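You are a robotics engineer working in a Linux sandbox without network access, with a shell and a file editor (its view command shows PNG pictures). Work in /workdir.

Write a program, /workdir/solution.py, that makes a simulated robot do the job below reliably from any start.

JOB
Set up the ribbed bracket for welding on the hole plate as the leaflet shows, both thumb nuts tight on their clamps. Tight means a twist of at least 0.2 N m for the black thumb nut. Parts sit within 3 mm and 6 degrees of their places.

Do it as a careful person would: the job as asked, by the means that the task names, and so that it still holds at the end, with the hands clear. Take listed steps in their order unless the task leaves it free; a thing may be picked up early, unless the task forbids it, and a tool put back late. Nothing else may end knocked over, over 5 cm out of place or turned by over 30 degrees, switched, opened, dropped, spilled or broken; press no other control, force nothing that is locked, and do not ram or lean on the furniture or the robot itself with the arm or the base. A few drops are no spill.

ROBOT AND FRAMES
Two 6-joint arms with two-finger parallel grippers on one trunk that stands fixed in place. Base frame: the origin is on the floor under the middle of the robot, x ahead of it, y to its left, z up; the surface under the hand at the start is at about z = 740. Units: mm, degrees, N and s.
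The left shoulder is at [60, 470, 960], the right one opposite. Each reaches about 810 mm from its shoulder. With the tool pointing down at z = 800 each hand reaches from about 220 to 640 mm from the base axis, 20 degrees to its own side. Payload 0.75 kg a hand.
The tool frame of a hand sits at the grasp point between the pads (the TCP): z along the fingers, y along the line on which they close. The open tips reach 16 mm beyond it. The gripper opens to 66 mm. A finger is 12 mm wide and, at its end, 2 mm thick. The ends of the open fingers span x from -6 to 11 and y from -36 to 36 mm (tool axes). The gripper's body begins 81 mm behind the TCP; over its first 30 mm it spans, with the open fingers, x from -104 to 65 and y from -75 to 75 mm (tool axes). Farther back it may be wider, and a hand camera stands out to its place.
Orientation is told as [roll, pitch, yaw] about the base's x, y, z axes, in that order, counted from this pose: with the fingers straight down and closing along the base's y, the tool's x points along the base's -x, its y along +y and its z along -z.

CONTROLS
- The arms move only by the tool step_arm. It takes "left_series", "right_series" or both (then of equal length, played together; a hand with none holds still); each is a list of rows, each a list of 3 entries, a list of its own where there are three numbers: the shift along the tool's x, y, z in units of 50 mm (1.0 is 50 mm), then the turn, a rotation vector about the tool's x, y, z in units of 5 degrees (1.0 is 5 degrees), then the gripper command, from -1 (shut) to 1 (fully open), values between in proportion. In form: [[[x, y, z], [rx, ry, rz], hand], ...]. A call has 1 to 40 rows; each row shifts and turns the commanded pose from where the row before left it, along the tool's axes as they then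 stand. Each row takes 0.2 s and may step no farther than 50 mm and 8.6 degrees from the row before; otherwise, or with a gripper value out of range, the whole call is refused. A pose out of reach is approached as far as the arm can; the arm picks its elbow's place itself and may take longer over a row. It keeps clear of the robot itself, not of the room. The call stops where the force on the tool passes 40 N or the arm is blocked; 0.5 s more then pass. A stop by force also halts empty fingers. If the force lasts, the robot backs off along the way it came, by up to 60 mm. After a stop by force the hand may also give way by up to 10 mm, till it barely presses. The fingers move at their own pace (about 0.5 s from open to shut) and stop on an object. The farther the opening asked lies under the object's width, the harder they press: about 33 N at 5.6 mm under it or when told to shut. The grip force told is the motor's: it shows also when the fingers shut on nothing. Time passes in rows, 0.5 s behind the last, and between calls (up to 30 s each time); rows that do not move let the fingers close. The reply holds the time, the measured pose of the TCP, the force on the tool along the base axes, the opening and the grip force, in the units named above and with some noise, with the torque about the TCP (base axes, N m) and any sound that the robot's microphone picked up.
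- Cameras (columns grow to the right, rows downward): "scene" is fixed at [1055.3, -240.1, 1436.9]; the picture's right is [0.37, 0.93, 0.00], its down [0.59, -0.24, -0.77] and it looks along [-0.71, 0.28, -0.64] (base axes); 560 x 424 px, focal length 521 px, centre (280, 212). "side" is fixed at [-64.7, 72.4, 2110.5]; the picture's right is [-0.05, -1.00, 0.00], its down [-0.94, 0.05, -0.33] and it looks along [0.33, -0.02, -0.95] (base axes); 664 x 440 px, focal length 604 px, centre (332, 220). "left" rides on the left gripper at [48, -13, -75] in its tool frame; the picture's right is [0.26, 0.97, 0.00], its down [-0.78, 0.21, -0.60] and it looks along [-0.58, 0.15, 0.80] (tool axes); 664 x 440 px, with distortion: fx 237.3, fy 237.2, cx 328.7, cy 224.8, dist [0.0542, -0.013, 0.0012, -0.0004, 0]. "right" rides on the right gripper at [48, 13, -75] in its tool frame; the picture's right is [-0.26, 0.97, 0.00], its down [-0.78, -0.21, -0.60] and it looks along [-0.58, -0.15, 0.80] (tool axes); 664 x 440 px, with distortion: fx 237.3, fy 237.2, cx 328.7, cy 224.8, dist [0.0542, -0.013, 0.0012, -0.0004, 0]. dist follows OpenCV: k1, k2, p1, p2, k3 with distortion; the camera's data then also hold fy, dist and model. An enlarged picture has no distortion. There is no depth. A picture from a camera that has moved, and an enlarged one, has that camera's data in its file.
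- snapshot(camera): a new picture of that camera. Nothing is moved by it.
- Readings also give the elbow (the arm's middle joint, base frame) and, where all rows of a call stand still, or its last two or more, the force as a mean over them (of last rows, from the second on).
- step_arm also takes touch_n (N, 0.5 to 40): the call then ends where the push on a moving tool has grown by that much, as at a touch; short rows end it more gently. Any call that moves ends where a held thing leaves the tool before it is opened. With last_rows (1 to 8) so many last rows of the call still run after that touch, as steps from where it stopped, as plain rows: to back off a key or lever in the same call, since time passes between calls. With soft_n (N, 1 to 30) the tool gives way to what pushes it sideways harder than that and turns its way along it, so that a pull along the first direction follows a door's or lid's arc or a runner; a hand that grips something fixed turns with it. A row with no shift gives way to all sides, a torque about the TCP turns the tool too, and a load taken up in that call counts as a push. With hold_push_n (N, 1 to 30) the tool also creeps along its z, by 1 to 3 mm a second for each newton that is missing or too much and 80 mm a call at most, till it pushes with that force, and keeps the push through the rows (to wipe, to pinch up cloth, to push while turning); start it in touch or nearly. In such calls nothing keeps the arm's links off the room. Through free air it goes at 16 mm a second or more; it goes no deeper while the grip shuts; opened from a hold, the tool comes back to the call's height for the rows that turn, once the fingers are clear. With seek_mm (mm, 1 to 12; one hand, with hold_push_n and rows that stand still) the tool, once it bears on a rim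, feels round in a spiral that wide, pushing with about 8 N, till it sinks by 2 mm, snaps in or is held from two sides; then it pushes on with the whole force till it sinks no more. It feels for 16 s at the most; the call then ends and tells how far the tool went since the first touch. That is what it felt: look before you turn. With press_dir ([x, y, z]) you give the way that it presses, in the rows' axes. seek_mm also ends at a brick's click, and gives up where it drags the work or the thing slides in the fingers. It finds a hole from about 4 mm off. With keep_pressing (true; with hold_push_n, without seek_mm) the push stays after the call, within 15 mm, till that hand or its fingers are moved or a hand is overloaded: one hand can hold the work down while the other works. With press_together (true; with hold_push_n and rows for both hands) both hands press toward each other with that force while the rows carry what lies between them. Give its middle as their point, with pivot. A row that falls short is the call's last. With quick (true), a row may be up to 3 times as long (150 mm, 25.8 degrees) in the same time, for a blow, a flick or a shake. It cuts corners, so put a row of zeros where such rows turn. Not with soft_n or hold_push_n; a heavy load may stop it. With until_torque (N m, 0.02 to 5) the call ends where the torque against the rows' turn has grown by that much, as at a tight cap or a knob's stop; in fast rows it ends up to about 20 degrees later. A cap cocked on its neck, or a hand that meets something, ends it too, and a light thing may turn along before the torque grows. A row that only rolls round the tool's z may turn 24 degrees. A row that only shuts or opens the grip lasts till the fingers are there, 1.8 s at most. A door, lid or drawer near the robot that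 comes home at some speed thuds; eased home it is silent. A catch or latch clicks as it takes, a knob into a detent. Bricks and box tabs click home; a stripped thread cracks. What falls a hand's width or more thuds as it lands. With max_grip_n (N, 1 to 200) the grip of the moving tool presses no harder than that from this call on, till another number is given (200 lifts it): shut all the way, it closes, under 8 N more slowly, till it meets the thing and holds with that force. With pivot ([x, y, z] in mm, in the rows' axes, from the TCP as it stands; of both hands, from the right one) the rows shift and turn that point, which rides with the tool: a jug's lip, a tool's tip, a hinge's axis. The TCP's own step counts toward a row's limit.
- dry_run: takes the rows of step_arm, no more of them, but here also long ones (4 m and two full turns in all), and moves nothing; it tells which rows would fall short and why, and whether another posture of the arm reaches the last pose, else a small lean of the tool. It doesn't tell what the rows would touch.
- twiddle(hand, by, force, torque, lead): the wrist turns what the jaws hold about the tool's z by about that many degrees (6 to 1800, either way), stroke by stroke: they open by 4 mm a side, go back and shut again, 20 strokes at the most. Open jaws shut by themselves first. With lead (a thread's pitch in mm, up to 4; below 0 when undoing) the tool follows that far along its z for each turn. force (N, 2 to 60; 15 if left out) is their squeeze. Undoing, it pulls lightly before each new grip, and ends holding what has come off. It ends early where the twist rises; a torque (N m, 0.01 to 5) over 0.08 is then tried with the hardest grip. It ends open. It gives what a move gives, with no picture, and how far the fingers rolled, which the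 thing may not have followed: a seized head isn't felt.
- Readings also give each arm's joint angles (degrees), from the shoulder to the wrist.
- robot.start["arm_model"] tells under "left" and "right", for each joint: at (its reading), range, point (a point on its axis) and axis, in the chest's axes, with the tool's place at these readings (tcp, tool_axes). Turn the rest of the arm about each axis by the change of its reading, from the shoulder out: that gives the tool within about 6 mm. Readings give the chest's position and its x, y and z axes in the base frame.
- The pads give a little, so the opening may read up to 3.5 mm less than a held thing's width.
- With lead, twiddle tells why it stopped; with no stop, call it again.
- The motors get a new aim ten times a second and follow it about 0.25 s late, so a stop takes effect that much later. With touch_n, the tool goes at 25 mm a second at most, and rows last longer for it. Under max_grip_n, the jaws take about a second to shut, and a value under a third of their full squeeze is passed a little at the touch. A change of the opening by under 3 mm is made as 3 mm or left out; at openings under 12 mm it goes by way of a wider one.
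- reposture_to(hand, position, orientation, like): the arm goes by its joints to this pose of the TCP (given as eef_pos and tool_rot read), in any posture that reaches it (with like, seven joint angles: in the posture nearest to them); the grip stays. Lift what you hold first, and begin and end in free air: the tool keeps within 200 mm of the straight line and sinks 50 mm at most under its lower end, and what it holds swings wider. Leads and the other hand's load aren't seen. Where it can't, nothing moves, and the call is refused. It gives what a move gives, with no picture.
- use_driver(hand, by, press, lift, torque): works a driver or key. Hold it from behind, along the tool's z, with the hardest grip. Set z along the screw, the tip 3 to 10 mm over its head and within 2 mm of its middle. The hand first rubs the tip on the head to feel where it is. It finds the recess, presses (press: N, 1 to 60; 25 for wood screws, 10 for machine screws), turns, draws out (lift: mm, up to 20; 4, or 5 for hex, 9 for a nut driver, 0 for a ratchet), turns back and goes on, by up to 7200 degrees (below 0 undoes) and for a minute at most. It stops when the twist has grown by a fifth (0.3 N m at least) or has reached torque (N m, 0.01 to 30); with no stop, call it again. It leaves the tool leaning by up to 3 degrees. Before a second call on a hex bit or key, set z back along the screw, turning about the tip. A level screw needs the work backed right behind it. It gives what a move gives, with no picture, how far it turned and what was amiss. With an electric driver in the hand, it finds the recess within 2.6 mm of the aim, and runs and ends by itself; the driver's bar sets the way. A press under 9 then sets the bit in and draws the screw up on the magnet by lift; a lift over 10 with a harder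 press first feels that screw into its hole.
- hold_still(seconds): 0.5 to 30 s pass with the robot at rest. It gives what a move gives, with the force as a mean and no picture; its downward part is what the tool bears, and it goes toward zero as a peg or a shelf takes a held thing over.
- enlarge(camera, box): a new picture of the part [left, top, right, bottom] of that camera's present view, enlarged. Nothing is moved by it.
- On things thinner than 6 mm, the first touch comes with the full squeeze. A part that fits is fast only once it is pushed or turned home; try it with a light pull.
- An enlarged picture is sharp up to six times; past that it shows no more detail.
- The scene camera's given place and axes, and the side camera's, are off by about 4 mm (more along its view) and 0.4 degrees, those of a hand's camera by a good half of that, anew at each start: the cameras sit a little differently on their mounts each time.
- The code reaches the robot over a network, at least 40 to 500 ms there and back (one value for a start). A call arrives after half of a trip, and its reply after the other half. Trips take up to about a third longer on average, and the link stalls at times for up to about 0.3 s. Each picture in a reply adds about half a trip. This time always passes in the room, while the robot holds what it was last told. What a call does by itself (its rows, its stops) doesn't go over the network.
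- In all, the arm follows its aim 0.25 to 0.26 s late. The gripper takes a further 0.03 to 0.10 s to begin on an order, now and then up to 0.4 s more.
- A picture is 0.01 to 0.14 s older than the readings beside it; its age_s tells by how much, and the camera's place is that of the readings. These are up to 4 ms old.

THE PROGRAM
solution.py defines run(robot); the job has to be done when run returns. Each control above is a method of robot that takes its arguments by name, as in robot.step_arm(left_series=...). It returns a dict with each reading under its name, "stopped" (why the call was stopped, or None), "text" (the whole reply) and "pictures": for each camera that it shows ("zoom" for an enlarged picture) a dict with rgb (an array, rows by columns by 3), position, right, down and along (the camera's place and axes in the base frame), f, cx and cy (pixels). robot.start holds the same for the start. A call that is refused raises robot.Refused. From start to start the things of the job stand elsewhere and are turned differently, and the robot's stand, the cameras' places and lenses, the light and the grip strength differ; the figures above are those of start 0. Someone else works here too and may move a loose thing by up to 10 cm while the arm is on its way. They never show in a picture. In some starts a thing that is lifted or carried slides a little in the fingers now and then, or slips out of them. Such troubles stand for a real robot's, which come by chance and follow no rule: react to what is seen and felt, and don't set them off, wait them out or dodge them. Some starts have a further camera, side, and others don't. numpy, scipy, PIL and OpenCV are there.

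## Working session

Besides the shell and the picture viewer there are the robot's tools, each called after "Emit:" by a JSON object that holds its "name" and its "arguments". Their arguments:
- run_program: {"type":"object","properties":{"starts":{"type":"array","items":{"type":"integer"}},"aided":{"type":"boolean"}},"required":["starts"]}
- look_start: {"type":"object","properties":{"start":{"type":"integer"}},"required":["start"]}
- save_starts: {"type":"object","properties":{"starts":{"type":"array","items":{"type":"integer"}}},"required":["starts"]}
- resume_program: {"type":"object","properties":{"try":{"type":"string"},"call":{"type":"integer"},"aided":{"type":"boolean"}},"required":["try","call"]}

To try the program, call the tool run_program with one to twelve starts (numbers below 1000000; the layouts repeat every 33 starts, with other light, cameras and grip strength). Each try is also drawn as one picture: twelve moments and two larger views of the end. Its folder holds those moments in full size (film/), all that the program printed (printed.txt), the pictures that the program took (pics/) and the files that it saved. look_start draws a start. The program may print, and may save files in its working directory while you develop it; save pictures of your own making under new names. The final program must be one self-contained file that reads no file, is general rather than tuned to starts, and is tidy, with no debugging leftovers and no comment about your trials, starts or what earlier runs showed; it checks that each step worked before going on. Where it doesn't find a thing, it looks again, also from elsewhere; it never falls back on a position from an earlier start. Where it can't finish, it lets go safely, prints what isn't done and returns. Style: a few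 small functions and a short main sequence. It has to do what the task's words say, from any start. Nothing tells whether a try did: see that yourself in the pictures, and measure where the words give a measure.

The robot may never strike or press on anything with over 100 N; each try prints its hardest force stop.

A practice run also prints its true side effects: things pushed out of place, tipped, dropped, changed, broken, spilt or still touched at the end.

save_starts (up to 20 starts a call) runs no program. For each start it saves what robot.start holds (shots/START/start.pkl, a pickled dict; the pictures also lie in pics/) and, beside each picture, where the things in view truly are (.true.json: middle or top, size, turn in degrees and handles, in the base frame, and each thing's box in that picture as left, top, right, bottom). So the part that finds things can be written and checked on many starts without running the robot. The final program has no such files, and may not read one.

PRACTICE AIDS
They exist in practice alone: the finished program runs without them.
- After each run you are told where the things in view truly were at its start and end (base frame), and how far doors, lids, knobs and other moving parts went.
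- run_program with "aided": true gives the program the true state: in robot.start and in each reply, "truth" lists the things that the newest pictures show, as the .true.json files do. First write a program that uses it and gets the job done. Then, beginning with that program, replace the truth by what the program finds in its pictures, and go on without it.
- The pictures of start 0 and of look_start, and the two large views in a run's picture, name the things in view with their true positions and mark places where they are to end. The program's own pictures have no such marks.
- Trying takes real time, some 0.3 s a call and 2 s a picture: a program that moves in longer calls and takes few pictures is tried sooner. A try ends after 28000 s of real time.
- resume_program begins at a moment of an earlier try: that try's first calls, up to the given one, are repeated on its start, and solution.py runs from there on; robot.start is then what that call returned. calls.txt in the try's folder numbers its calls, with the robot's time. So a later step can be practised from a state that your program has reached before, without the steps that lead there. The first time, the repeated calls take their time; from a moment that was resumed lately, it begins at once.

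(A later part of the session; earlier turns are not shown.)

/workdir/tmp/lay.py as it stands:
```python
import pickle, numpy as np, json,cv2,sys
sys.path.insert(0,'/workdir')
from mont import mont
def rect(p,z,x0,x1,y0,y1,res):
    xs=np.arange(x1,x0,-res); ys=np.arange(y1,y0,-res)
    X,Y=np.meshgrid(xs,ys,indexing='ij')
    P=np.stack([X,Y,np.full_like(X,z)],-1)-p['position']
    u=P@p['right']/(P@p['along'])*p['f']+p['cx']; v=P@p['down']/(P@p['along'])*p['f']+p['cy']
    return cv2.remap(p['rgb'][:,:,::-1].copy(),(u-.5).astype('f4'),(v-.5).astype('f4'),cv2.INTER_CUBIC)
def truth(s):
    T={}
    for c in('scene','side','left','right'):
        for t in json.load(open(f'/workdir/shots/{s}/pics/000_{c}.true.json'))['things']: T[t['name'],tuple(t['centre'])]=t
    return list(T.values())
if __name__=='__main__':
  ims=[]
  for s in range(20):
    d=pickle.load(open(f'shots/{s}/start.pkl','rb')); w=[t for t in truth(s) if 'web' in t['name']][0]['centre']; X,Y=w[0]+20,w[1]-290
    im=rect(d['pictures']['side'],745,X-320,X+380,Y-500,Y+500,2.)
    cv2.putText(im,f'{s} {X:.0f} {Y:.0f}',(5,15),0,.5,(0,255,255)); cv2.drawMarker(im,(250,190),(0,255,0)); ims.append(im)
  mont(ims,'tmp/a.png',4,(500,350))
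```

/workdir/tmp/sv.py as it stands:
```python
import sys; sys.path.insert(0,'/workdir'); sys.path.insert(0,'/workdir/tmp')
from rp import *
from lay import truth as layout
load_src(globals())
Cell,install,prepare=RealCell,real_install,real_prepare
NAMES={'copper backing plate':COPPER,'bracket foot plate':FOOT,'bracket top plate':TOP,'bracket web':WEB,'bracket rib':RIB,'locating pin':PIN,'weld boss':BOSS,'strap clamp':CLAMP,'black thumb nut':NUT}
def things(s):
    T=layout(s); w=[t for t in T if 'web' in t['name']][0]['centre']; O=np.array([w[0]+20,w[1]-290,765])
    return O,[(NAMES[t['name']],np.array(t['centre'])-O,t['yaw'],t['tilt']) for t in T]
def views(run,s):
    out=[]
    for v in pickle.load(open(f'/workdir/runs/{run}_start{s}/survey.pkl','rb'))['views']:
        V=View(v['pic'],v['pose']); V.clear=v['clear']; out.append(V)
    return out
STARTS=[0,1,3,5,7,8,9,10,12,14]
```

```bash
cd /workdir && cat src/g_plan.py src/z_debug.py
```

```text
# ---------------------------------------------------------------- planning grasps and routes

HOVER = 45.0
DETOUR = 6.0  # what it counts for to change hands, or to set a part down on the way


def tool_costs(arm, tools, openings, relief):
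    """What speaks against each pose of the tool: a lean, awkward joints and, given a relief, little room."""
    lean = angle(tools[..., :3, 2], -UP)
    costs = np.where(lean < 60, (lean / 35) ** 2, np.inf)
    good = np.isfinite(costs)
    costs[good] += (strain(arm.solve(tools[good])) + strain(arm.solve(shift(0, 0, HOVER) @ tools[good]))) / 2
    good = np.isfinite(costs)
    if relief and good.any():
        openings, tools = np.broadcast_to(openings, good.shape)[good], tools[good]
        room = np.concatenate([(relief.room(apply(tools[k:k + 100], gripper_skin(openings[k:k + 100]))) - SKIN_ROOM).min(1)
                               for k in range(0, len(tools), 100)])
        costs[good] += np.where(room > 0.3, 3 * ramp(-room, -4, 0) ** 2, np.inf) + into_leaflet(*arm.balls(arm.solve(tools))) / 15
    return costs


def grasp_costs(arm, kind, pose, grasps, relief=None, side=0):
    """For each grasp of a part in a pose, the least cost over the part's symmetries, and that pose of the tool.

    With a side, the whole gripper has to keep to that half of the part.
    """
    local, openings = kind.turns[:, None] @ [grasp.pose for grasp in grasps], [grasp.opening for grasp in grasps]
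    costs = tool_costs(arm, pose @ local, openings, relief)
    if side:
        costs[(side * apply(local, HULL)[..., 0]).min(-1) < 2.5] = np.inf
    if kind is NUT and pose[2, 3] > 10:
        costs = np.max([np.roll(costs, -k, 0) for k in range(-4, 1)], 0)
    best = costs.argmin(0), np.arange(len(grasps))
    return costs[best], pose @ local[best]


def finish_costs(cell, arm, part, place, grasps):
    """The costs and the poses of the tool for letting a part go in its place."""
    relief = cell.relief(part, also=[(part.kind.shape, place)])
    costs, tools = grasp_costs(arm, part.kind, shift(0, 0, part.kind.drop) @ place, grasps, relief)
    return costs, shift(0, 0, -part.kind.drop) @ tools


def stopovers(cell, part, arm):
    """Poses in which an arm may leave a part on the way, and whether that is in the air, for the other hand to take."""
    kind, relief = part.kind, cell.relief(part)
    if kind.shape.radius > 35:
        for x, y, yaw in itertools.product((340, 410), (-50, 0, 50), (-40, -20, 0, 20, 40)):
            yield shift(*apply(arm.base, (x, y, 850))) @ turn(2, yaw - 90 * arm.side), True
    spots = apply(arm.base, grid((270, -200), (560, 201), 12))
    spots[:, 2] = TABLE
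    for rest in kind.rests:
        for yaw in [0] if spins_freely(kind, rest) else range(0, 360, 45):
            attitude = turn(2, yaw) @ rest
            corners = apply(attitude, thinned(kind.shape.solid, 60))
            free = spots[(relief.height(spots[:, None] + np.vstack([corners, corners + 12 * unit(corners)]), -1) <= TABLE).all(1)]
            for ideal in apply(arm.base, [(360, 0, 740), (400, 120, 740), (400, -120, 740)]) if len(free) else ():
                yield shift(*free[norm(free - ideal, axis=1).argmin()]) @ attitude, False


class Leg:
    """A planned move of a part by one arm with one grasp, as far as the pose `end` of the tool."""

    def __init__(self, cost, arm, grasp, end, then):
        self.cost, self.arm, self.grasp, self.end, self.then = cost, arm, grasp, end, then


def detour(cell, part, arm, grasps, so_far, finishes, stopover, relief):
    """The best way on by a stopover, for an arm that holds a part in one of the grasps."""
    (pose, aloft), kind = stopover, part.kind
    costs, tools = grasp_costs(arm, kind, pose, grasps, relief, -aloft)
    best, onward = np.argmin(so_far + costs), np.inf
    for taker in [arm.other] if aloft else cell.arms:
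        useful = np.flatnonzero(np.isfinite(finishes[taker]))
        if len(useful) and np.isfinite(so_far + costs).any():
            takes, _ = grasp_costs(taker, kind, pose, [kind.grasps[k] for k in useful], relief, aloft)
            onward = min(onward, (takes + finishes[taker][useful]).min())
    rolls = 0 if aloft or np.allclose(pose[2, :3], kind.rests[0][2, :3]) and kind not in (WEB, RIB) else DETOUR
    return Leg(DETOUR + rolls + so_far[best] + costs[best] + onward, arm, grasps[best], tools[best], "hand over" if aloft else "set down")


def best_leg(cell, part, place, options):
    """The best next move, out of options (arm, grasps, their costs so far): to the part's place or to a stopover."""
    kind, legs = part.kind, []
    for arm, grasps, so_far in options:
        costs, tools = finish_costs(cell, arm, part, place, grasps)
        best = np.argmin(so_far + costs)
        legs.append(Leg(so_far[best] + costs[best], arm, grasps[best], tools[best], "fit"))
    if min(leg.cost for leg in legs) > DETOUR + 4:
        finishes = {arm: finish_costs(cell, arm, part, place, kind.grasps)[0] + [grasp.cost for grasp in kind.grasps] for arm in cell.arms}
        trials = [(*option, finishes, stopover) for option in options for stopover in stopovers(cell, part, option[0])]
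        bounds = np.array([detour(cell, part, *trial, None).cost for trial in trials])
        for k in np.argsort(bounds)[:25]:
            if bounds[k] + 1 < min(leg.cost for leg in legs):
                legs.append(detour(cell, part, *trials[k], cell.relief(part, also=[(kind.shape, trials[k][-1][0])])))
    return min(legs, key=lambda leg: leg.cost)


def way_aside(cell, arm):
    """The easiest pose of the tool for leaving the held part on the table, or None."""
    part, grasps = arm.part, [arm.grasp.slipped(inv(arm.hold))]
    relief = cell.relief(part)
    options = [grasp_costs(arm, part.kind, pose, grasps, relief) for pose, aloft in stopovers(cell, part, arm) if not aloft]
    costs, tools = min(options, key=lambda option: option[0][0], default=([np.inf], None))
    return tools[0] if np.isfinite(costs[0]) else None


def plan_pick(cell, part, place, arms, side=0):
    """The first leg for a part that one of the arms has yet to take, and the pose of the tool that takes it."""
    kind, options, tools = part.kind, [], {}
    relief = cell.relief(part, also=[part.body])
    for arm in arms:
        costs, poses = grasp_costs(arm, kind, part.pose, kind.grasps, relief, side)
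        costs += [grasp.cost for grasp in kind.grasps] + part.failures * RANDOM.random(len(costs))
        useful = np.flatnonzero(np.isfinite(costs))
        tools.update({(arm, kind.grasps[k]): poses[k] for k in useful})
        if len(useful):
            options.append((arm, [kind.grasps[k] for k in useful], costs[useful]))
    if not options:
        return Leg(np.inf, None, None, None, None), None
    leg = best_leg(cell, part, place, options)
    return leg, tools[leg.arm, leg.grasp]


# ================================================================ development only
import os, pickle, time, traceback
cv2.setNumThreads(1)
LOG, TRACE, DEV = [], [], dict(n=0, robot=None, draw=True)


def say(*a):
    r = DEV["robot"]
    text = " ".join(np.array2string(np.asarray(x), precision=2, suppress_small=True, max_line_width=200).replace("\n", "") if isinstance(x, np.ndarray)
                    else f"{x:.2f}" if isinstance(x, float) else str(x) for x in a)
    with open("log.txt", "a") as f:
        f.write(f"[{r.calls if r else 0} t{r.t if r else 0:.0f} cpu{time.process_time():.0f}] {text}\n")


def overlay(view, bodies, others=()):
    im = view.rgb[:, :, ::-1].copy()
    im[view.clear == 0] = im[view.clear == 0] * 0.75 + np.array([40, 0, 0])
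    state = RANDOM.bit_generator.state
    pts, px, n = visible_edges(view, bodies, others, 900)
    RANDOM.bit_generator.state = state
    if len(px):
        o, s = view.nearest_edges(px, n, 2.0)
        for p, oo, ss in zip(px, o, s):
            cv2.circle(im, tuple((p * 16).astype(int)), 9, (0, 255, 0) if ss > .3 and abs(oo) < .8 else (255, 0, 255), -1, cv2.LINE_AA, 4)
    return im


def note(what, *a):
    if len(a) > 2 and isinstance(a[1], Fit):
        name, found, view, bodies, *others = a
        DEV["n"] += 1
        say(what, name, f"#{DEV['n']} score {found.score:.2f} n{found.count}", found.spread @ found.step)
        if DEV["draw"]:
            im = overlay(view, [(s, found.motion @ p) for s, p in bodies], others[0] if others else ())
            cv2.putText(im, f"{DEV['n']} {what} {name} {found.score:.2f}", (5, 18), 0, .6, (0, 255, 255), 2)
            os.makedirs("ov", exist_ok=True)
            cv2.imwrite(f"ov/{DEV['n']:03d}.jpg", im, [cv2.IMWRITE_JPEG_QUALITY, 88])
    else:
        say(what, *a)


def trace(arm, before, path, free):
    TRACE.append(dict(arm=arm.name, before=before, path=path, free=free, q=arm.q, load=arm.load, trim=arm.trim.copy(),
                      force=arm.force, t=DEV["robot"].t))


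def truth(kind):
    r = DEV["robot"]
    key = kind.name.split()[0 if "plate" in kind.name else -1]
    return " ".join(f"<{np.subtract(t['centre'], r.origin).round().astype(int).tolist()} y{t.get('yaw')} t{t.get('tilt')}>" for t in r.truth or [] if key in t["name"])


import ctypes, fcntl
LIBC, real_identify = ctypes.CDLL("libc.so.6"), identify


def identify(*a):
    while not DEV.get("lock") and DEV["robot"]:
        for k in range(3):
            f = open(f"/tmp/slot{k}", "w")
            try:
                fcntl.flock(f, fcntl.LOCK_EX | fcntl.LOCK_NB)
                DEV["lock"] = f
                break
            except OSError:
                f.close()
        else:
            LIBC.malloc_trim(0)
            import select
            select.select([], [], [], 1.0)
    return real_identify(*a)


MOST_FAILURES = 4
real_prepare, real_install, RealCell = prepare, install, Cell


def Cell(robot):
    return restore(robot) if resuming(robot) else RealCell(robot)


def install(cell, kind, place):
    if not any(part.kind is kind and part.place is not None and np.allclose(part.place, place) for part in cell.parts):
        checkpoint(cell, kind.name)
        real_install(cell, kind, place)


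def prepare(cell):
    if not resuming(cell.robot):
        real_prepare(cell)


class Recorder:
    """Passes calls on and keeps the replies, so that a try can be replayed without the robot."""

    def __init__(self, robot, calls=0):
        self.inner, self.start, self.Refused, self.calls, self.t, self.truth = robot, robot.start, robot.Refused, calls, 0, None
        self.file, self.origin = open("replies.pkl", "wb"), np.zeros(3)
        self.keep("start", {}, robot.start)

    def keep(self, name, args, reply):
        slim = dict(reply)
        slim["pictures"] = {k: dict(p, rgb=cv2.imencode(".png", p["rgb"], [cv2.IMWRITE_PNG_COMPRESSION, 1])[1]) for k, p in reply.get("pictures", {}).items()}
        pickle.dump((name, args, slim), self.file)
        self.file.flush()
        self.t = reply.get("t", self.t)
        self.truth = reply.get("truth") or self.truth
        for t in self.truth or []:
            if "web" in t["name"] and not self.origin.any():
                self.origin = np.r_[np.add(t["centre"][:2], (20, -290)), 765]

    def __getattr__(self, name):
        def call(**args):
            if DEV.get("lock"):
                DEV.pop("lock").close()
            LIBC.malloc_trim(0)
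            reply = getattr(self.inner, name)(**args)
            self.calls += 1
            self.keep(name, args, reply)
            if reply.get("stopped"):
                say("STOPPED", name, reply["stopped"])
            for line in reply.get("text", "").splitlines():
                if "sound" in line or "heard" in line or "out of reach" in line:
                    say("SOUND", line)
            return reply
        return call


def develop(body):
    def run(robot):
        DEV["robot"] = robot = Recorder(robot)
        try:
            body(robot)
        except Exception:
            say(traceback.format_exc())
            print(traceback.format_exc()[-600:])
        pickle.dump(TRACE, open("trace.pkl", "wb"))
        say("end")
    return run


ARM_STATE = "base command hold errors covariance trim opening load checked_at in_step mount told_mount".split()


def checkpoint(cell, label):
    r = DEV["robot"]
    kinds = {k.name: k for k, _ in LEAFLET}
    state = dict(t=r.t, pos=cell.arms[0].reading[:3, 3] + cell.arms[1].reading[:3, 3], lenses=cell.robot.start["pictures"],
                 arms=[dict({k: getattr(a, k) for k in ARM_STATE}, part=a.part and cell.parts.index(a.part),
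                            grasp=a.grasp and dict(a.grasp.__dict__)) for a in cell.arms],
                 parts=[(p.pose, p.place, p.failures, p.tight) for p in cell.parts], label=label, origin=r.origin)
    state["lenses"] = {k: dict(p, rgb=np.zeros(p["rgb"].shape[:2] + (0,))) for k, p in state["lenses"].items()}
    pickle.dump(state, open(f"state_{r.t:.1f}.pkl", "wb"))
    say("CHECKPOINT", label, "call", r.calls)
    pickle.dump(TRACE, open("trace.pkl", "wb"))


def resuming(robot):
    return robot.start["t"] > 1


def restore(robot):
    import glob
    where = np.add(robot.start["left_eef_pos"], robot.start["right_eef_pos"])
    files = [f for f in glob.glob("/workdir/runs/*/state_*.pkl") if abs(float(f.split("state_")[1][:-4]) - robot.start["t"]) < 3]
    states = [pickle.load(open(f, "rb")) for f in sorted(files, key=lambda f: -os.path.getmtime(f))]
    state = min(states, key=lambda s: round(norm(s["pos"] - where), 1))
    say("RESUMED", state["label"], state["t"], robot.start["t"], norm(state["pos"] - where))
    robot.start = dict(robot.start, pictures=state["lenses"])
    cell = RealCell(robot)
    for p, (p.pose, p.place, p.failures, p.tight) in zip(cell.parts, state["parts"]):
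        pass
    for arm, s in zip(cell.arms, state["arms"]):
        arm.__dict__.update(s)
        arm.part = None if s["part"] is None else cell.parts[s["part"]]
        if s["grasp"]:
            arm.grasp = copy.copy(PIN.grasps[0])
            arm.grasp.__dict__.update(s["grasp"])
    DEV["state"], robot.origin = state, state["origin"]
    return cell
```

```bash
cd /workdir && cat src/h_job.py
```

```text
# ---------------------------------------------------------------- picking up

def surroundings(kind, poses, margin):
    """Points around a part in each of the poses, for a picture to take in."""
    corners = np.vstack([apply(pose, kind.shape.corners) for pose in poses])
    return np.vstack([corners + (x, y, 0) for x, y in outline(2 * margin, 2 * margin)])


def look_closely(cell, arm, part):
    """How a lying part has to be moved to where the hand's camera sees it; a part that is not there is lost."""
    kind = part.kind
    view = cell.look(arm, surroundings(kind, [part.pose], 22))
    for sideways in (3, 9):
        spread = resting_doubt(kind, part.pose, sideways)
        spread[2, 2] += 2
        found = fit(view, [part.body], part.middle, spread, cell.bodies(part))
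        note("close", kind.name, found, view, [part.body], cell.bodies(part))  #D
        if found.score > 0.45 and found.count > 40:
            part.pose = found.motion @ part.pose
            return found.motion
    if part is not arm.other.part:
        cell.phantoms.setdefault(kind, []).append(part.body)
        part.lose()
    raise Mishap(f"the {kind.name} is not where it was seen")


def take_hold(cell, arm, part, grasp, tool):
    """Bring the open hand over a part, look, go down and close on it."""
    arm.opening = OPEN
    cell.travel(arm, shift(0, 0, HOVER) @ tool, polite=part is arm.other.part)
    for _ in range(3):
        before, tool = tool, look_closely(cell, arm, part) @ tool
        if norm(gap(before, tool)) < 7:
            break
        arm.move(shift(0, 0, HOVER) @ tool)
    if not np.isfinite(tool_costs(arm, tool[None], grasp.opening, None)[0]):
        raise Mishap(f"the {part.kind.name} has to be taken in another way")
    arm.opening = grasp.opening
    clearance = apply(part.pose, part.kind.shape.corners)[:, 2].max() - apply(tool, TIP)[2] + 7
    arm.settle(shift(0, 0, clearance) @ tool, TIP[None], 1.5, 4)
    if arm.settle(tool, TIP[None], 1.5, 1.5, free=False) > 2.5:
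        raise Mishap(f"the fingers do not get down to the {part.kind.name}")
    arm.grip(0)
    note("gripped", arm.name, arm.width, grasp.width, gap(tool, arm.pose))  #D
    if not max(grasp.width / 2, grasp.width - 5) < arm.width < grasp.width + 2:
        arm.grip(grasp.opening)
        raise Mishap(f"the fingers missed the {part.kind.name}")
    arm.part, arm.grasp, arm.hold = part, grasp, inv(arm.pose) @ part.pose
    arm.hold[1, 3] -= gap(SAME, inv(arm.pose) @ tool)[1]


def watch(cell, arm, place=None):
    """Measure how the part sits in the hand; near its place, the camera is first set right on the fixture."""
    kind, fixture, pose = arm.part.kind, cell.fixture(arm.part), arm.pose @ arm.hold
    view = cell.look(arm, surroundings(kind, [pose], 14) if place is None else surroundings(kind, [pose, place], 50 - kind.shape.radius / 3))
    if place is not None:
        arm.register(view, fixture, [(kind.shape, pose)])
    body, fits = (kind.shape, arm.pose @ arm.hold), []
    for spread in doubt((2, 0.6, 2), (1.5, 4, 1.5), arm.pose), doubt((7, 1, 7), (3, 15, 3), arm.pose):
        fits.append(fit(view, [body], arm.pose[:3, 3], spread, fixture))
        note("held", kind.name, fits[-1], view, [body], fixture)  #D
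        if fits[-1].score > 0.62:
            break
    found = fits[-1] if fits[-1].score > fits[0].score + 0.05 else fits[0]
    if found.score < 0.4:
        raise Mishap(f"the {kind.name} is not to be made out in the hand")
    arm.hold = inv(arm.pose) @ found.motion @ body[1]


def let_go(arm):
    """Leave the held part where it is."""
    arm.forget_part()
    arm.relax()
    arm.grip(arm.grasp.opening)


def withdraw(arm):
    arm.move(shift(0, 0, HOVER) @ arm.pose, 15, free=False)


def lift(cell, arm):
    """Take the weight of the part in the hand, from the table or from the other hand."""
    if arm.part is arm.other.part:
        arm.load = arm.part.kind.mass
        arm.relax()
        let_go(arm.other)
        withdraw(arm.other)
        cell.park(arm.other)
    else:
        start, arm.load = arm.pose, arm.part.kind.mass
        arm.move(shift(0, 0, 35) @ start, 10, free=False)
    watch(cell, arm)


# ---------------------------------------------------------------- putting down and fitting

def nearest_twin(kind, place, pose):
    """Of the poses that count as the place, the one nearest to the given pose."""
    twin = min(place @ kind.turns, key=lambda twin: norm(gap(twin, pose)[3:]))
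    return twin @ turn(2, gap(SAME, inv(twin) @ pose)[5]) if spins_freely(kind, twin) else twin


def misfit(kind, pose, place):
    """How far a part's corners are from where they are in the place: sideways, and in height."""
    offsets = abs(apply(pose, kind.shape.corners) - apply(nearest_twin(kind, place, pose), kind.shape.corners))
    return norm(offsets[:, :2], axis=1).max(), offsets[:, 2].max()


def tool_over(arm, place, height):
    """The pose of the tool that has the held part at a height over its place."""
    return shift(0, 0, height) @ nearest_twin(arm.part.kind, place, arm.pose @ arm.hold) @ inv(arm.hold)


def height_over(arm, place):
    return apply(arm.pose @ arm.hold, arm.part.kind.shape.middle)[2] - apply(place, arm.part.kind.shape.middle)[2]


def line_up(cell, arm, place):
    """Hold the part right over its place, as the camera sees it."""
    kind = arm.part.kind
    for _ in range(2):
        watch(cell, arm, place)
        arm.settle(tool_over(arm, place, kind.entry + 5), apply(arm.hold, kind.shape.corners), kind.play, 2.5)


def release_height(cell, arm, place):
    """How far over its place the part has to be let go for the fingertips to stay clear."""
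    skins = gripper_skin(np.array([arm.grasp.width, arm.grasp.opening]))[:, SKIN[:, 2] > 0]
    tips = apply(tool_over(arm, place, 0), skins.reshape(-1, 3))
    return float(np.clip((cell.relief(arm.part).height(tips, 1) + 0.5 - tips[:, 2]).max(), 0, arm.part.kind.drop))


def sink(arm, place, height):
    """Lower the part to a height over its place, feeling for the way in where it catches; tells if it got there."""
    for radius in (0, 1.5, 3):
        if radius:
            arm.wiggle(tool_over(arm, place, height_over(arm, place) - 6), radius)
        arm.move(tool_over(arm, place, height - 3), 6, free=False)
        over = height_over(arm, place)
        note("sink", arm.part.kind.name, height, radius, over, gap(tool_over(arm, place, over), arm.pose))  #D
        if over < height + 2.2:
            return True
    return False


def insert(cell, arm, place):
    """Lower the part into its place; tells whether it went in."""
    kind, end = arm.part.kind, release_height(cell, arm, place)
    first = max(kind.entry - 5, end)
    if not all(sink(arm, place, height) for height in np.linspace(first, end, int(np.ceil((first - end) / 10)) + 1)):
        return False
    watch(cell, arm, place)
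    sideways, upward = misfit(kind, arm.pose @ arm.hold, shift(0, 0, end / 2) @ place)
    note("inserted", kind.name, sideways, upward, end)  #D
    return upward < 2.4 + end and sideways < 3


def look_at_place(cell, arm, part, place):
    """Measure how a part that has been let go sits at its place; if it is not there, it is lost."""
    kind, others = part.kind, cell.fixture(part)
    view = cell.look(arm, surroundings(kind, [place], 50 - kind.shape.radius / 3))
    body = kind.shape, nearest_twin(kind, place, part.pose)
    arm.register(view, others, [body])
    spread = doubt((1, 1, 2), (1.5, 1.5, 0.01 if spins_freely(kind, place) else 2))
    found = fit(view, [body], apply(place, kind.shape.middle), spread, others)
    note("confirm", kind.name, found, view, [body], others)  #D
    part.pose = found.motion @ body[1]
    note("confirmed", kind.name, np.array(misfit(kind, part.pose, place)), truth(kind))  #D
    if found.score < 0.4:
        part.lose()
        raise Mishap(f"the {kind.name} is not to be seen in its place")


def sits(part, place):
    return max(misfit(part.kind, part.pose, place)) < 2.5


def fit_in(cell, arm, place, tool):
    part, kind = arm.part, arm.part.kind
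    cell.travel(arm, shift(0, 0, kind.entry + 14) @ tool)
    for _ in range(4):
        line_up(cell, arm, place)
        if kind is NUT:
            return screw_on(cell, arm, place)
        if insert(cell, arm, place):
            break
        arm.move(tool_over(arm, place, kind.entry + 9), 8, free=False)
    else:
        raise Mishap(f"the {kind.name} does not go in")
    let_go(arm)
    withdraw(arm)
    arm.grip(OPEN)
    look_at_place(cell, arm, part, place)
    if not sits(part, place):
        raise Mishap(f"the {kind.name} does not sit in its place")


def set_down(cell, arm, tool):
    cell.travel(arm, shift(0, 0, 25) @ tool)
    arm.move(shift(0, 0, -5) @ tool, 5, free=False)
    let_go(arm)
    withdraw(arm)


# ---------------------------------------------------------------- the thumb nuts

TIGHT_LAG = 2.0  # degrees by which the wrist gives under a twist of well over 0.3 N m


def on_stud(part, place):
    offset = part.pose[:3, 3] - place[:3, 3]
    return part.kind is NUT and part.pose[2, 2] > 0.98 and norm(offset[:2]) < 2.5 and offset[2] < NUT.entry + 2


def stroke_of(cell, arm, part, place, tool):
    """The longest clockwise turn about the stud that the tool can make through a pose: its poses, 5 degrees apart."""
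    tools = place @ turn(2, np.arange(300, -301, -5)) @ inv(place) @ tool
    costs, middle = tool_costs(arm, tools, arm.grasp.opening, cell.relief(part)), len(tools) // 2
    barred = np.flatnonzero(np.r_[True, costs > min(costs[middle], 8) + 3, True]) - 1
    return tools[barred[barred < middle].max() + 1:barred[barred > middle].min()], middle - barred[barred < middle].max() - 1


def screw_on(cell, arm, place):
    """Set the held nut on its stud, and turn it down stroke by stroke till it is tight."""
    part = arm.part
    stroke, at = stroke_of(cell, arm, part, place, tool_over(arm, place, 0))
    if len(stroke) < 6:
        raise Mishap("the hand has no room to turn the thumb nut")
    height, arm.load = min(height_over(arm, place), NUT.entry), 0.0
    arm.move(shift(0, 0, height - 5) @ stroke[at], 4, free=False)
    note("nut", height_over(arm, place), len(stroke), at, gap(shift(0, 0, height) @ stroke[at], arm.pose))  #D
    checkpoint(cell, "nut")  #D
    for _ in range(2 + 800 // len(stroke)):
        arm.follow(paced(arm.solve(shift(0, 0, height - 1) @ stroke[max(at, 0):]), 30), free=False, press=1.5)
        lag = gap(stroke[-1], arm.pose)[5]
        note("stroke", lag, arm.twist, height_over(arm, place), arm.width, gap(shift(0, 0, height) @ stroke[-1], arm.pose))  #D
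        let_go(arm)
        look_at_place(cell, arm, part, shift(0, 0, height) @ place)
        height, at = part.pose[2, 3] - place[2, 3], 0
        if not on_stud(part, place):
            raise Mishap("the thumb nut is not on its stud")
        if lag > TIGHT_LAG and height < 1.5:
            part.tight = True
            return withdraw(arm)
        arm.follow(paced(arm.solve(shift(0, 0, height) @ stroke[::-1]), 30), free=False)
        arm.grip(0)
        arm.part, arm.hold = part, inv(arm.pose) @ part.pose
    raise Mishap("the thumb nut does not get tight")


# ---------------------------------------------------------------- the job

SEARCH_ORDER = (WEB, RIB, FOOT, TOP, COPPER, CLAMP, PIN, NUT, BOSS)


def survey(cell):
    """Look over the whole table for the parts that are lost."""
    views = []
    for arm in cell.arms:
        views += survey_views(cell, arm)
    for apart in (True, False):
        for kind in SEARCH_ORDER:
            identify(cell, kind, views, TABLE_AREA, apart)
    note("found", [(p.kind.name, None if p.pose is None else p.middle.round().tolist()) for p in cell.parts if p.place is None])  #D


def search(cell, part, place):
    """Look for a lost part around where it was last, and then everywhere."""
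    if part.last_pose is not None:
        spot = apply(part.last_pose, part.kind.shape.middle) * [1, 1, 0]
        arm = min(cell.arms, key=lambda arm: norm(apply(arm.base @ arm.shoulder, np.zeros(3)) - spot))
        arm.opening, area = OPEN, np.c_[outline(240, 240, 0, *spot[:2]), np.zeros(4)]
        ways = (0, 0, -1), (0.5, 0, -1), (0, -0.5 * arm.side, -1)
        views = list(filter(None, (cell.go_and_look(arm, area, (300, 380, 460), looking_along(way)) for way in ways)))
        for apart in (True, False):
            identify(cell, part.kind, views, area[[2, 0], :2], apart, [place, part.last_pose])
    if part.pose is None:
        survey(cell)
    if part.pose is None:
        cell.phantoms.pop(part.kind, None)
        raise Mishap(f"a {part.kind.name} is not to be found")


def pick_up(cell, part, place, arms, side=0):
    leg, tool = plan_pick(cell, part, place, arms, side)
    note("plan", part.kind.name, leg.cost, leg.arm and (leg.arm.name, leg.then, leg.grasp.point, leg.grasp.width, round(angle(tool[:3, 2], -UP)), round(angle(leg.end[:3, 2], -UP))))  #D
    if not np.isfinite(leg.cost):
        raise Mishap(f"no hand can take the {part.kind.name}")
    take_hold(cell, leg.arm, part, leg.grasp, tool)
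    if on_stud(part, place):
        screw_on(cell, leg.arm, place)
    else:
        lift(cell, leg.arm)


def carry_on(cell, arm, place):
    """Take the held part one leg further on its way to its place."""
    part = arm.part
    leg = best_leg(cell, part, place, [(arm, [arm.grasp.slipped(inv(arm.hold))], np.zeros(1))])
    note("leg", part.kind.name, leg.cost, leg.then)  #D
    if not np.isfinite(leg.cost):
        raise Mishap(f"the {part.kind.name} cannot be brought to its place")
    if leg.then == "fit":
        fit_in(cell, arm, place, leg.end)
    elif leg.then == "set down":
        set_down(cell, arm, leg.end)
    else:
        cell.travel(arm, leg.end)
        watch(cell, arm)
        part.pose = arm.pose @ arm.hold
        pick_up(cell, part, place, [arm.other], side=-np.sign(inv(arm.hold)[0, 3]))


def put_aside(cell, arm):
    """Leave the held part on a free spot of the table, or else as low as the hand gets where it is."""
    tool = way_aside(cell, arm)
    if tool is None:
        corners = apply(arm.pose @ arm.hold, arm.part.kind.shape.corners)
        points = np.vstack([corners, apply(arm.pose, gripper_skin(arm.grasp.opening))])
        tool = shift(0, 0, (cell.relief(arm.part).height(points, 2) - points[:, 2]).max() + 3) @ arm.pose
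    set_down(cell, arm, tool)


def recover(cell, give_up_hold):
    """After a mishap, get both hands clear of things."""
    for arm in cell.arms:
        try:
            if arm.part and not arm.load:
                let_go(arm)
            cell.rise(arm)
            if arm.part and give_up_hold:
                put_aside(cell, arm)
        except Mishap as mishap:
            note("RECOVERY FAILED", mishap)  #D
            continue


def is_done(part, place):
    return part.pose is not None and (part.tight if part.kind is NUT else sits(part, place))


def install(cell, kind, place):
    """Get a part of the kind into the place, whatever happens on the way."""
    spare = [part for part in cell.parts if part.kind is kind and part.place is None]
    part, trouble = min(spare, key=lambda part: np.inf if part.pose is None else part.middle[1]), "it takes too many steps"
    for _ in range(40):
        holder = next((arm for arm in cell.arms if arm.part is part), None)
        try:
            if holder:
                carry_on(cell, holder, place)
            elif is_done(part, place):
                part.place, part.pose = place, part.pose if kind is CLAMP else nearest_twin(kind, place, part.pose)
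                return
            elif part.pose is None:
                search(cell, part, place)
            else:
                pick_up(cell, part, place, cell.arms)
        except Mishap as mishap:
            note("MISHAP", mishap, truth(kind))  #D
            part.failures, trouble = part.failures + 1, mishap
            if part.failures > MOST_FAILURES:
                break
            recover(cell, give_up_hold=part.failures % 2 == 0)
    raise Mishap(f"a {kind.name} could not be fitted: {trouble}")


MOST_FAILURES = 9


def prepare(cell):
    wake_up(cell)
    for arm in cell.arms:
        calibrate(cell, arm)
    survey(cell)


def run(robot):
    cell = Cell(robot)
    try:
        prepare(cell)
        for kind, places in LEAFLET:
            for place in places:
                install(cell, kind, place)
    except Mishap as mishap:
        print(f"Stopped, as {mishap}. Not fitted:", ", ".join(part.kind.name for part in cell.parts if part.place is None))
        note("GAVE UP", mishap)  #D
        recover(cell, give_up_hold=True)
    for arm in cell.arms:
        cell.park(arm)
```

```bash
cd /workdir && ls; ls tmp; cat tmp/w7.py; cat tmp/w6.py; cat rp.py; cat tmp/mock.py; ls runs
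```

```text
__pycache__
build.py
dev.py
exp
kin.py
lg.sh
mont.py
ov.py
pics
rp.py
runs
shots
solution.py
src
start0
tmp
a.png
b.png
b1.py
b2.py
b3.py
b4.py
b5.py
band_288.pkl
band_404.pkl
ed.py
f1.py
fake.py
g1.py
g2.py
g3.py
g4.py
g5.py
g6.py
g7.py
g8.py
ga.txt
geo1.pkl
geo2.pkl
geo3.pkl
h1.py
h2.py
harvest.py
id1.py
id2.py
id2_1055.pkl
id3.py
id4.py
id5.txt
id6.txt
id_1039.pkl
id_1055.pkl
id_778.pkl
idres.pkl
k1.py
k2.py
k3.py
k4.py
k5.py
k6.py
k7.py
lay.py
m0.png
m18.png
m9.png
mock.py
mont.py
o1.txt
o2.txt
p1.py
p2.py
p3.py
plot.py
ps.txt
ramp.pkl
ramp2.pkl
rect.py
replay.py
src_old
src_v2
sv.py
t1.py
t2.py
t3.py
t4.py
tr.py
tr2.py
vt.py
w1.py
w2.py
w3.py
w4.py
w5.py
w6.py
w7.py
watchdog.sh
exec(open('/workdir/tmp/sv.py').read())
n,a=sys.argv[1:3]
for t in pickle.load(open(rdir(n)+'/trace.pkl','rb')):
    if t['arm']==a and float(sys.argv[3])<t['t']<float(sys.argv[4]):
        want,got=chain(t['path'][-1]+t['trim'])[6],chain(t['q'])[6]; g=gap(want,got)
        print(f"{t['t']:.0f} {'F' if t['free'] else 'c'} n{len(t['path']):2d}",'q',t['q'].round(0),'drift',g[:3].round(1),g[3:].round(1),'F',t['force'].round(0))
exec(open('/workdir/tmp/sv.py').read())
rows=[]
for gi,n in enumerate(['024_%d'%s for s in (4,5,6,7,8,9,12,17)]):
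    T=pickle.load(open(rdir(n)+'/trace.pkl','rb'))
    R=replies(n); stops=[(r[2]['t'],r[0]) for r in R if r[2].get('stopped') or r[0]=='reposture_to']
    ok=lambda t: not [s for s in stops if s[0]<=t] or ([s for s in stops if s[0]<=t][-1][1]=='reposture_to')
    for t in T:
        if t['free'] and ok(t['t']):
            p=t['path']; way=np.tanh((p[-1]-(p[-4] if len(p)>3 else t['before']))/0.02); st=np.tanh((abs(p-t['before']).max(0)/0.1)**3)
            own,ld=torques(t['q'],t['load'])
            rows.append(dict(g=2*gi+(t['arm']=='left'),miss=p[-1]-t['q'],trim=t['trim'],way=way,st=st,own=own,ld=ld,q=t['q'],n=len(p),last=p[-1]-(p[-2] if len(p)>1 else t['before'])))
A=lambda k: np.array([r[k] for r in rows])
g,miss,trim,way,st,own,ld,q,n,last=map(A,'g miss trim way st own ld q n last'.split())
print(len(g))
for j in range(6):
    m=st[:,j]>0.9; o=(miss+trim)[m,j]
    X=np.c_[way[m,j],way[m,j]*abs(own+ld)[m,j],own[m,j],ld[m,j],last[m,j].clip(-2,2),np.eye(16)[g[m]]]
    c=np.linalg.lstsq(X,o,rcond=None)[0]; e=o-X@c
    far=q[m,2]<50; short=n[m]<5
    print(j+1,m.sum(),'miss rms %.2f  no-trim rms %.2f resid %.2f (far %.2f near %.2f, short %.2f) ac %.2f'%(miss[m,j].std(),o.std(),e.std(),e[far].std(),e[~far].std(),e[short].std(),np.corrcoef(e[1:],e[:-1])[0,1]),'coef',c[:5].round(3),'const',c[5:].mean().round(2),c[5:].std().round(2))
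print('q3 ideal trim, long moves')
for lo,hi in((19,45),(45,60),(60,85),(85,160)):
    s=''
    for L in (0,1):
        for w in (-1,1):
            m=(q[:,2]>lo)&(q[:,2]<=hi)&((ld[:,1]>1)==L)&(way[:,2]*w>0.7)&(st[:,2]>.9)&(n>4)
            if m.sum()>1: s+=f" | L{L} w{w:+d} n{m.sum():3d} miss3 {miss[m,2].mean():5.2f}±{miss[m,2].std():.2f} o3 {(miss+trim)[m,2].mean():5.2f} o2 {(miss+trim)[m,1].mean():5.2f}"
    print(lo,hi,s)
for G in range(16):
    m=g==G; print(G,m.sum(),'trim2 %.2f±%.2f trim3 %.2f±%.2f'%(trim[m,1].mean(),trim[m,1].std(),trim[m,2].mean(),trim[m,2].std()),end=' ;' if G%2==0 else '\n')
"""Helpers to read a try's records."""
import pickle,glob,cv2,numpy as np,sys
np.set_printoptions(precision=2,suppress=True,linewidth=220)
def rdir(n): return '/workdir/runs/'+n.replace('_','_start')
def replies(n,pics=False):
    out=[]
    with open(rdir(n)+'/replies.pkl','rb') as f:
        while True:
            try: name,args,r=pickle.load(f)
            except Exception: break
            if pics:
                for p in r['pictures'].values(): p['rgb']=cv2.imdecode(p['rgb'],1)
            out.append((name,args,r))
    return out
def load_src(g,extra=()):
    for f in sorted(glob.glob('/workdir/src/*.py'))+list(extra): exec(compile(open(f).read(),f,'exec'),g)
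"""Runs the job on a mock robot with perfect sight, to catch plain errors. mock.py START [MISHAP_RATE]"""
import os,sys
os.environ['OMP_NUM_THREADS']='1'
exec(open('/workdir/tmp/p1.py').read().split("if __name__")[0])
VERB=int(os.environ.get('V',0))
def note(what,*a):
    if what in ('plan','leg','MISHAP','GAVE UP','RECOVERY FAILED','nut','early','drag') or VERB: print(f'{ROBOT.t:.0f}',what,*[np.round(x,1) if isinstance(x,(float,np.ndarray)) else x for x in a if not isinstance(x,(list,Fit,View))])
def trace(*a): pass
def truth(k): return ""
def checkpoint(*a): pass
class Mock:
    Refused=KeyError
    def __init__(s,start):
        s.start=start; s.t=0; s.cmd={}; s.q={}; s.w={'left':66,'right':66}; s.target={}; s.cell=None; s.turned=0
        for n,side in (('left',1),('right',-1)):
            s.q[n]=PARKED.copy(); s.cmd[n]=shift(60,470*side,960)@chain(PARKED)[6]
    def go(s,n):
        arm=[a for a in s.cell.arms if a.name==n][0]
        o=joints_for(inv(arm.shoulder)@s.cmd[n]); own,load=torques(o,arm.load)
        bal=o+SAG*own+GIVE*load; fr=FRICTION+FRICTION_RISE*abs(own+load)
        s.q[n]=s.q[n].clip(bal-fr,bal+fr)
        s.short|= o[1]>-8.8 or o[2]<1
    def reply(s):
        r=dict(t=s.t,stopped=None,text='out of reach' if s.short else '')
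        for n,side in (('left',1),('right',-1)):
            p=shift(60,470*side,960)@chain(s.q[n])[6]
            r[n+'_tool_rot']=Rotation.from_matrix((p@DOWN)[:3,:3]).as_euler('xyz',degrees=True); r[n+'_eef_pos']=p[:3,3]
            r[n+'_gripper_width']=s.w[n]; r[n+'_contact_force']=[0,0,0]; r[n+'_torque']=[0,0,0]
        return r
    def step_arm(s,**k):
        s.short=False
        (key,rows),=[(a,b) for a,b in k.items() if a.endswith('series')]; n=key[:-7]
        assert 1<=len(rows)<=40
        for a,b,g in rows:
            assert norm(a)<=1 and norm(b)<=8.6/5 and -1<=g<=1
            s.cmd[n]=s.cmd[n]@frame(rot(np.array(b)*5),np.array(a)*50); s.go(n); s.t+=.2
        s.w[n]=max(33*(g+1),s.target.get(n,0)-1.2) if g<-0.99 else 33*(g+1); s.t+=.8
        return s.reply()
    def reposture_to(s,hand,position,orientation,like):
        s.short=False
        s.cmd[hand]=frame(Rotation.from_euler('xyz',orientation,degrees=True).as_matrix(),position)@DOWN; s.go(hand); s.t+=2
        return s.reply()
class FakeView:
    def __init__(s,pose): s.pose=pose
rng=np.random.default_rng(0); RATE=float(sys.argv[2]) if len(sys.argv)>2 else 0
def fit(view,bodies,about,spread,others=()):
    return Fit(about,spread,score=0.9 if rng.random()>RATE else 0.1,count=200)
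Cell.look=lambda s,arm,points: FakeView(arm.pose@arm.mount)
Arm.register=lambda *a,**k: True
def identify(cell,kind,views,area,apart,hints=()):
    for p in cell.parts:
        if p.kind is kind and p.pose is None: p.pose=p.last_pose
real_take=take_hold
def take_hold(cell,arm,part,grasp,tool):
    ROBOT.target[arm.name]=grasp.width; real_take(cell,arm,part,grasp,tool)
real_look=look_at_place
def look_at_place(cell,arm,part,place):
    real_look(cell,arm,part,place)
    if part.kind is NUT: part.pose=part.pose.copy(); part.pose[2,3]=max(21,part.pose[2,3]-2)
TIGHT_LAG=-5
real_sink=sink
def sink(arm,place,height):
    ok=real_sink(arm,place,height); arm.move(tool_over(arm,place,height),6,free=False); return ok
RealCell=Cell
for s in sys.argv[1].split(','):
    cell=truecell(int(s)); ROBOT=Mock(cell.robot.start); ROBOT.cell=cell; ROBOT.short=False
    cell.robot=ROBOT
    for a in cell.arms: a.robot=ROBOT; a.read(ROBOT.reply())
    for a in cell.arms: a.reposture(PARKED)
    prepare=lambda cell: None
    Cell=lambda robot: cell
    t=time.process_time(); run(ROBOT); Cell=RealCell
    print('START',s,'sim time',round(ROBOT.t),'cpu',round(time.process_time()-t),'left',[p.kind.name for p in cell.parts if p.place is None])
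010_start0
011_start0
012_start0
012_start1
012_start14
013_start0
013_start14
014_start0
015_start0
016_start0
016_start1
017_start0
018_start0
018_start1
018_start10
018_start12
018_start14
018_start3
018_start5
018_start7
018_start8
018_start9
019_start0
020_start0
020_start5
021_start0
021_start33
021_start66
021_start99
022_start0
022_start33
022_start66
022_start99
023_start10
023_start12
023_start16
023_start17
023_start18
023_start3
023_start4
023_start5
023_start6
023_start7
023_start8
023_start9
024_start12
024_start17
024_start4
024_start5
024_start6
024_start7
024_start8
024_start9
```

View /workdir/start0/pics/000_scene.png

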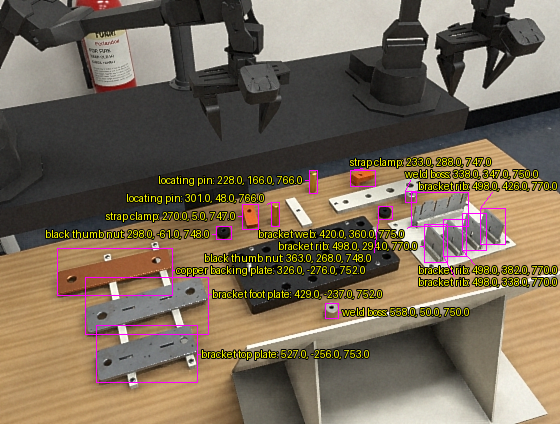

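```bash
cd /workdir && export OMP_NUM_THREADS=1 && python3 tmp/w7.py 024_9 left 380 760 | head -90; cat tmp/sv.py; cat lg.sh
```

```text
380 F n 3 q [-34. -46.  79.  -7.  55.  57.] drift [-0.7 -1.   0.2] [0.1 0.5 0.1] F [ 1. -0.  4.]
383 c n 5 q [-34. -45.  79.  -8.  53.  57.] drift [-0.6 -1.5  1.2] [-0.1  0.5  0.2] F [ 2. -1.  4.]
384 c n 4 q [-34. -44.  80.  -8.  52.  57.] drift [-0.9 -1.7  0.5] [-0.3  0.5  0.2] F [ 2. -1.  4.]
386 c n 4 q [-34. -44.  80.  -8.  51.  57.] drift [-0.6 -2.   4.5] [-0.3  0.3  0.2] F [-1. -1.  9.]
390 c n 6 q [-34. -48.  78.  -8.  57.  57.] drift [-1.1 -1.2 -0.6] [-0.2  0.6  0.1] F [ 2.  0. -8.]
395 F n16 q [  0. -99. 105.   0.  85.   0.] drift [ 0.7 -0.4 -0.7] [-0.2  0.7  0. ] F [10. -1.  3.]
582 c n 1 q [   1. -100.  105.    0.   85.    0.] drift [-0.1 -0.6  0.3] [-0.3  0.6  0. ] F [-4. -1.  0.]
624 F n18 q [-61. -38.  65.  -3.  62. -62.] drift [-0.1 -0.9  0.7] [ 0.   0.5 -0. ] F [-5.  8.  5.]
626 F n 5 q [-61. -36.  66.  -4.  59. -62.] drift [-1.8 -1.7  0.6] [-0.1  0.5  0.1] F [ 1. -2.  4.]
627 F n 1 q [-61. -36.  66.  -3.  59. -62.] drift [-0.9 -1.  -0. ] [0.  0.3 0. ] F [-6.  9.  3.]
629 c n 4 q [-61. -34.  66.  -3.  57. -62.] drift [-1.4 -0.5  0.5] [0.1 0.4 0.1] F [0. 1. 4.]
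633 c n 7 q [-61. -40.  64.  -3.  65. -62.] drift [-0.6 -1.6  0.2] [-0.1  0.4  0.1] F [ 1. -2. -7.]
636 F n 4 q [-61. -39.  65.  -3.  62. -62.] drift [-0.9 -1.3  1.3] [-0.2  0.4 -0.1] F [ 0. -2.  5.]
638 c n 4 q [-61. -40.  65.  -3.  64. -62.] drift [-0.8 -1.   1.2] [-0.3  0.3 -0. ] F [ 1. -3. -7.]
641 F n 9 q [-48. -48.  52. -23.  90. -79.] drift [ 1.9 -0.1  0.1] [-0.2 -0.  -0.2] F [ 2. -3. -7.]
644 F n10 q [-73. -59.  69.   8.  76. -78.] drift [ 0.4 -1.4  1.8] [-0.   0.5 -0.1] F [  5. -15.   1.]
647 F n10 q [-38. -67.  90. -36.  66. -27.] drift [0.9 0.4 0.4] [0.2 0.3 0.2] F [11. -8. -1.]
656 F n30 q [-62. -47.  82.  -9.  57. 120.] drift [-0.2  0.5 -0.1] [-0.   0.5  0. ] F [-2.  3.  3.]
658 F n 5 q [-62. -44.  82.  -9.  53. 119.] drift [ 0.1 -1.5  2. ] [-0.2  0.3  0.3] F [-1.  4.  4.]
659 F n 1 q [-62. -44.  82.  -9.  53. 120.] drift [ 0.1 -0.9  1.4] [-0.3  0.4 -0.1] F [ 0. -2.  4.]
661 c n 4 q [-62. -42.  82.  -9.  52. 120.] drift [-0.3 -0.9  1.5] [-0.1  0.5 -0. ] F [-1.  3.  4.]
664 c n 6 q [-62. -46.  82.  -8.  56. 119.] drift [ 0.2 -0.6  1.1] [-0.   0.4  0.1] F [ 0. -1. -8.]
668 F n16 q [-33. -48.  78.  -9.  58.  74.] drift [ 0.4 -0.8 -0.5] [ 0.   0.5 -0.1] F [-7.  4.  3.]
670 F n 3 q [-33. -47.  79. -10.  56.  74.] drift [-0.1 -1.2 -0.7] [-0.2  0.6 -0.1] F [ 2. -2.  4.]
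671 F n 1 q [-33. -47.  79. -10.  56.  74.] drift [-0.2 -1.  -1.1] [-0.2  0.6  0.2] F [13. -8. -5.]
672 F n 1 q [-33. -47.  79.  -9.  56.  73.] drift [-0.7  0.8 -1.3] [-0.   0.8  0.1] F [ 1. -1. -7.]
673 F n 1 q [-33. -47.  79.  -9.  56.  73.] drift [-0.4 -0.7 -1.1] [-0.2  0.5  0.1] F [ 3. -1. -5.]
675 c n 5 q [-33. -47.  80.  -8.  55.  73.] drift [-0.2 -0.2  4.9] [-0.1  0.4  0.1] F [-1.  1. 16.]
679 c n15 q [-34. -43.  73.  -5.  64. 164.] drift [ 0.  -0.4  0.5] [-0.2  0.4  0.3] F [-10.   8.   6.]
691 c n46 q [ -35.  -43.   73.   -2.   64. -163.] drift [-0.7 -1.4 -0.7] [-0.2  0.5  0.1] F [-11.   8.   0.]
703 c n46 q [-34. -43.  73.  -5.  64. 164.] drift [ 0.3 -0.3 -1. ] [-0.1  0.6  0.4] F [-10.   8.   4.]
716 c n46 q [ -35.  -43.   73.   -2.   64. -163.] drift [ 0.1 -2.2 -1.7] [-0.3  0.6 -0.1] F [-3.  1.  2.]
727 c n46 q [-34. -43.  73.  -5.  64. 164.] drift [ 0.9 -0.6 -2.3] [0.1 0.6 0.3] F [-9.  6.  3.]
740 c n46 q [ -35.  -43.   73.   -2.   64. -163.] drift [ 0.4 -1.6 -2.2] [-0.1  0.6  0.1] F [-11.   8.   2.]
751 c n46 q [-34. -43.  73.  -5.  64. 164.] drift [ 1.1 -0.5 -3. ] [0.1 0.6 0.6] F [-10.   7.   4.]
import sys; sys.path.insert(0,'/workdir'); sys.path.insert(0,'/workdir/tmp')
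from rp import *
from lay import truth as layout
load_src(globals())
Cell,install,prepare=RealCell,real_install,real_prepare
NAMES={'copper backing plate':COPPER,'bracket foot plate':FOOT,'bracket top plate':TOP,'bracket web':WEB,'bracket rib':RIB,'locating pin':PIN,'weld boss':BOSS,'strap clamp':CLAMP,'black thumb nut':NUT}
def things(s):
    T=layout(s); w=[t for t in T if 'web' in t['name']][0]['centre']; O=np.array([w[0]+20,w[1]-290,765])
    return O,[(NAMES[t['name']],np.array(t['centre'])-O,t['yaw'],t['tilt']) for t in T]
def views(run,s):
    out=[]
    for v in pickle.load(open(f'/workdir/runs/{run}_start{s}/survey.pkl','rb'))['views']:
        V=View(v['pic'],v['pose']); V.clear=v['clear']; out.append(V)
    return out
STARTS=[0,1,3,5,7,8,9,10,12,14]
#!/bin/bash
# lg.sh RUN_START FROM TO [exclude-regex]: log lines between two call numbers
awk -v a=$2 -v b=$3 '{n=substr($1,2)+0; if (n>=a && n<=b) print}' /workdir/runs/${1/_/_start}/log.txt | grep -Ev "${4:-option}" | sed -E 's/ cpu[0-9]+//; s/ +/ /g; s/\[ /[/g; s/np.float64//g; s/array//g; s/stopped in (row [0-9]+).*limit at 40 N.*/\1 40N/' | cut -c1-${W:-170}
```

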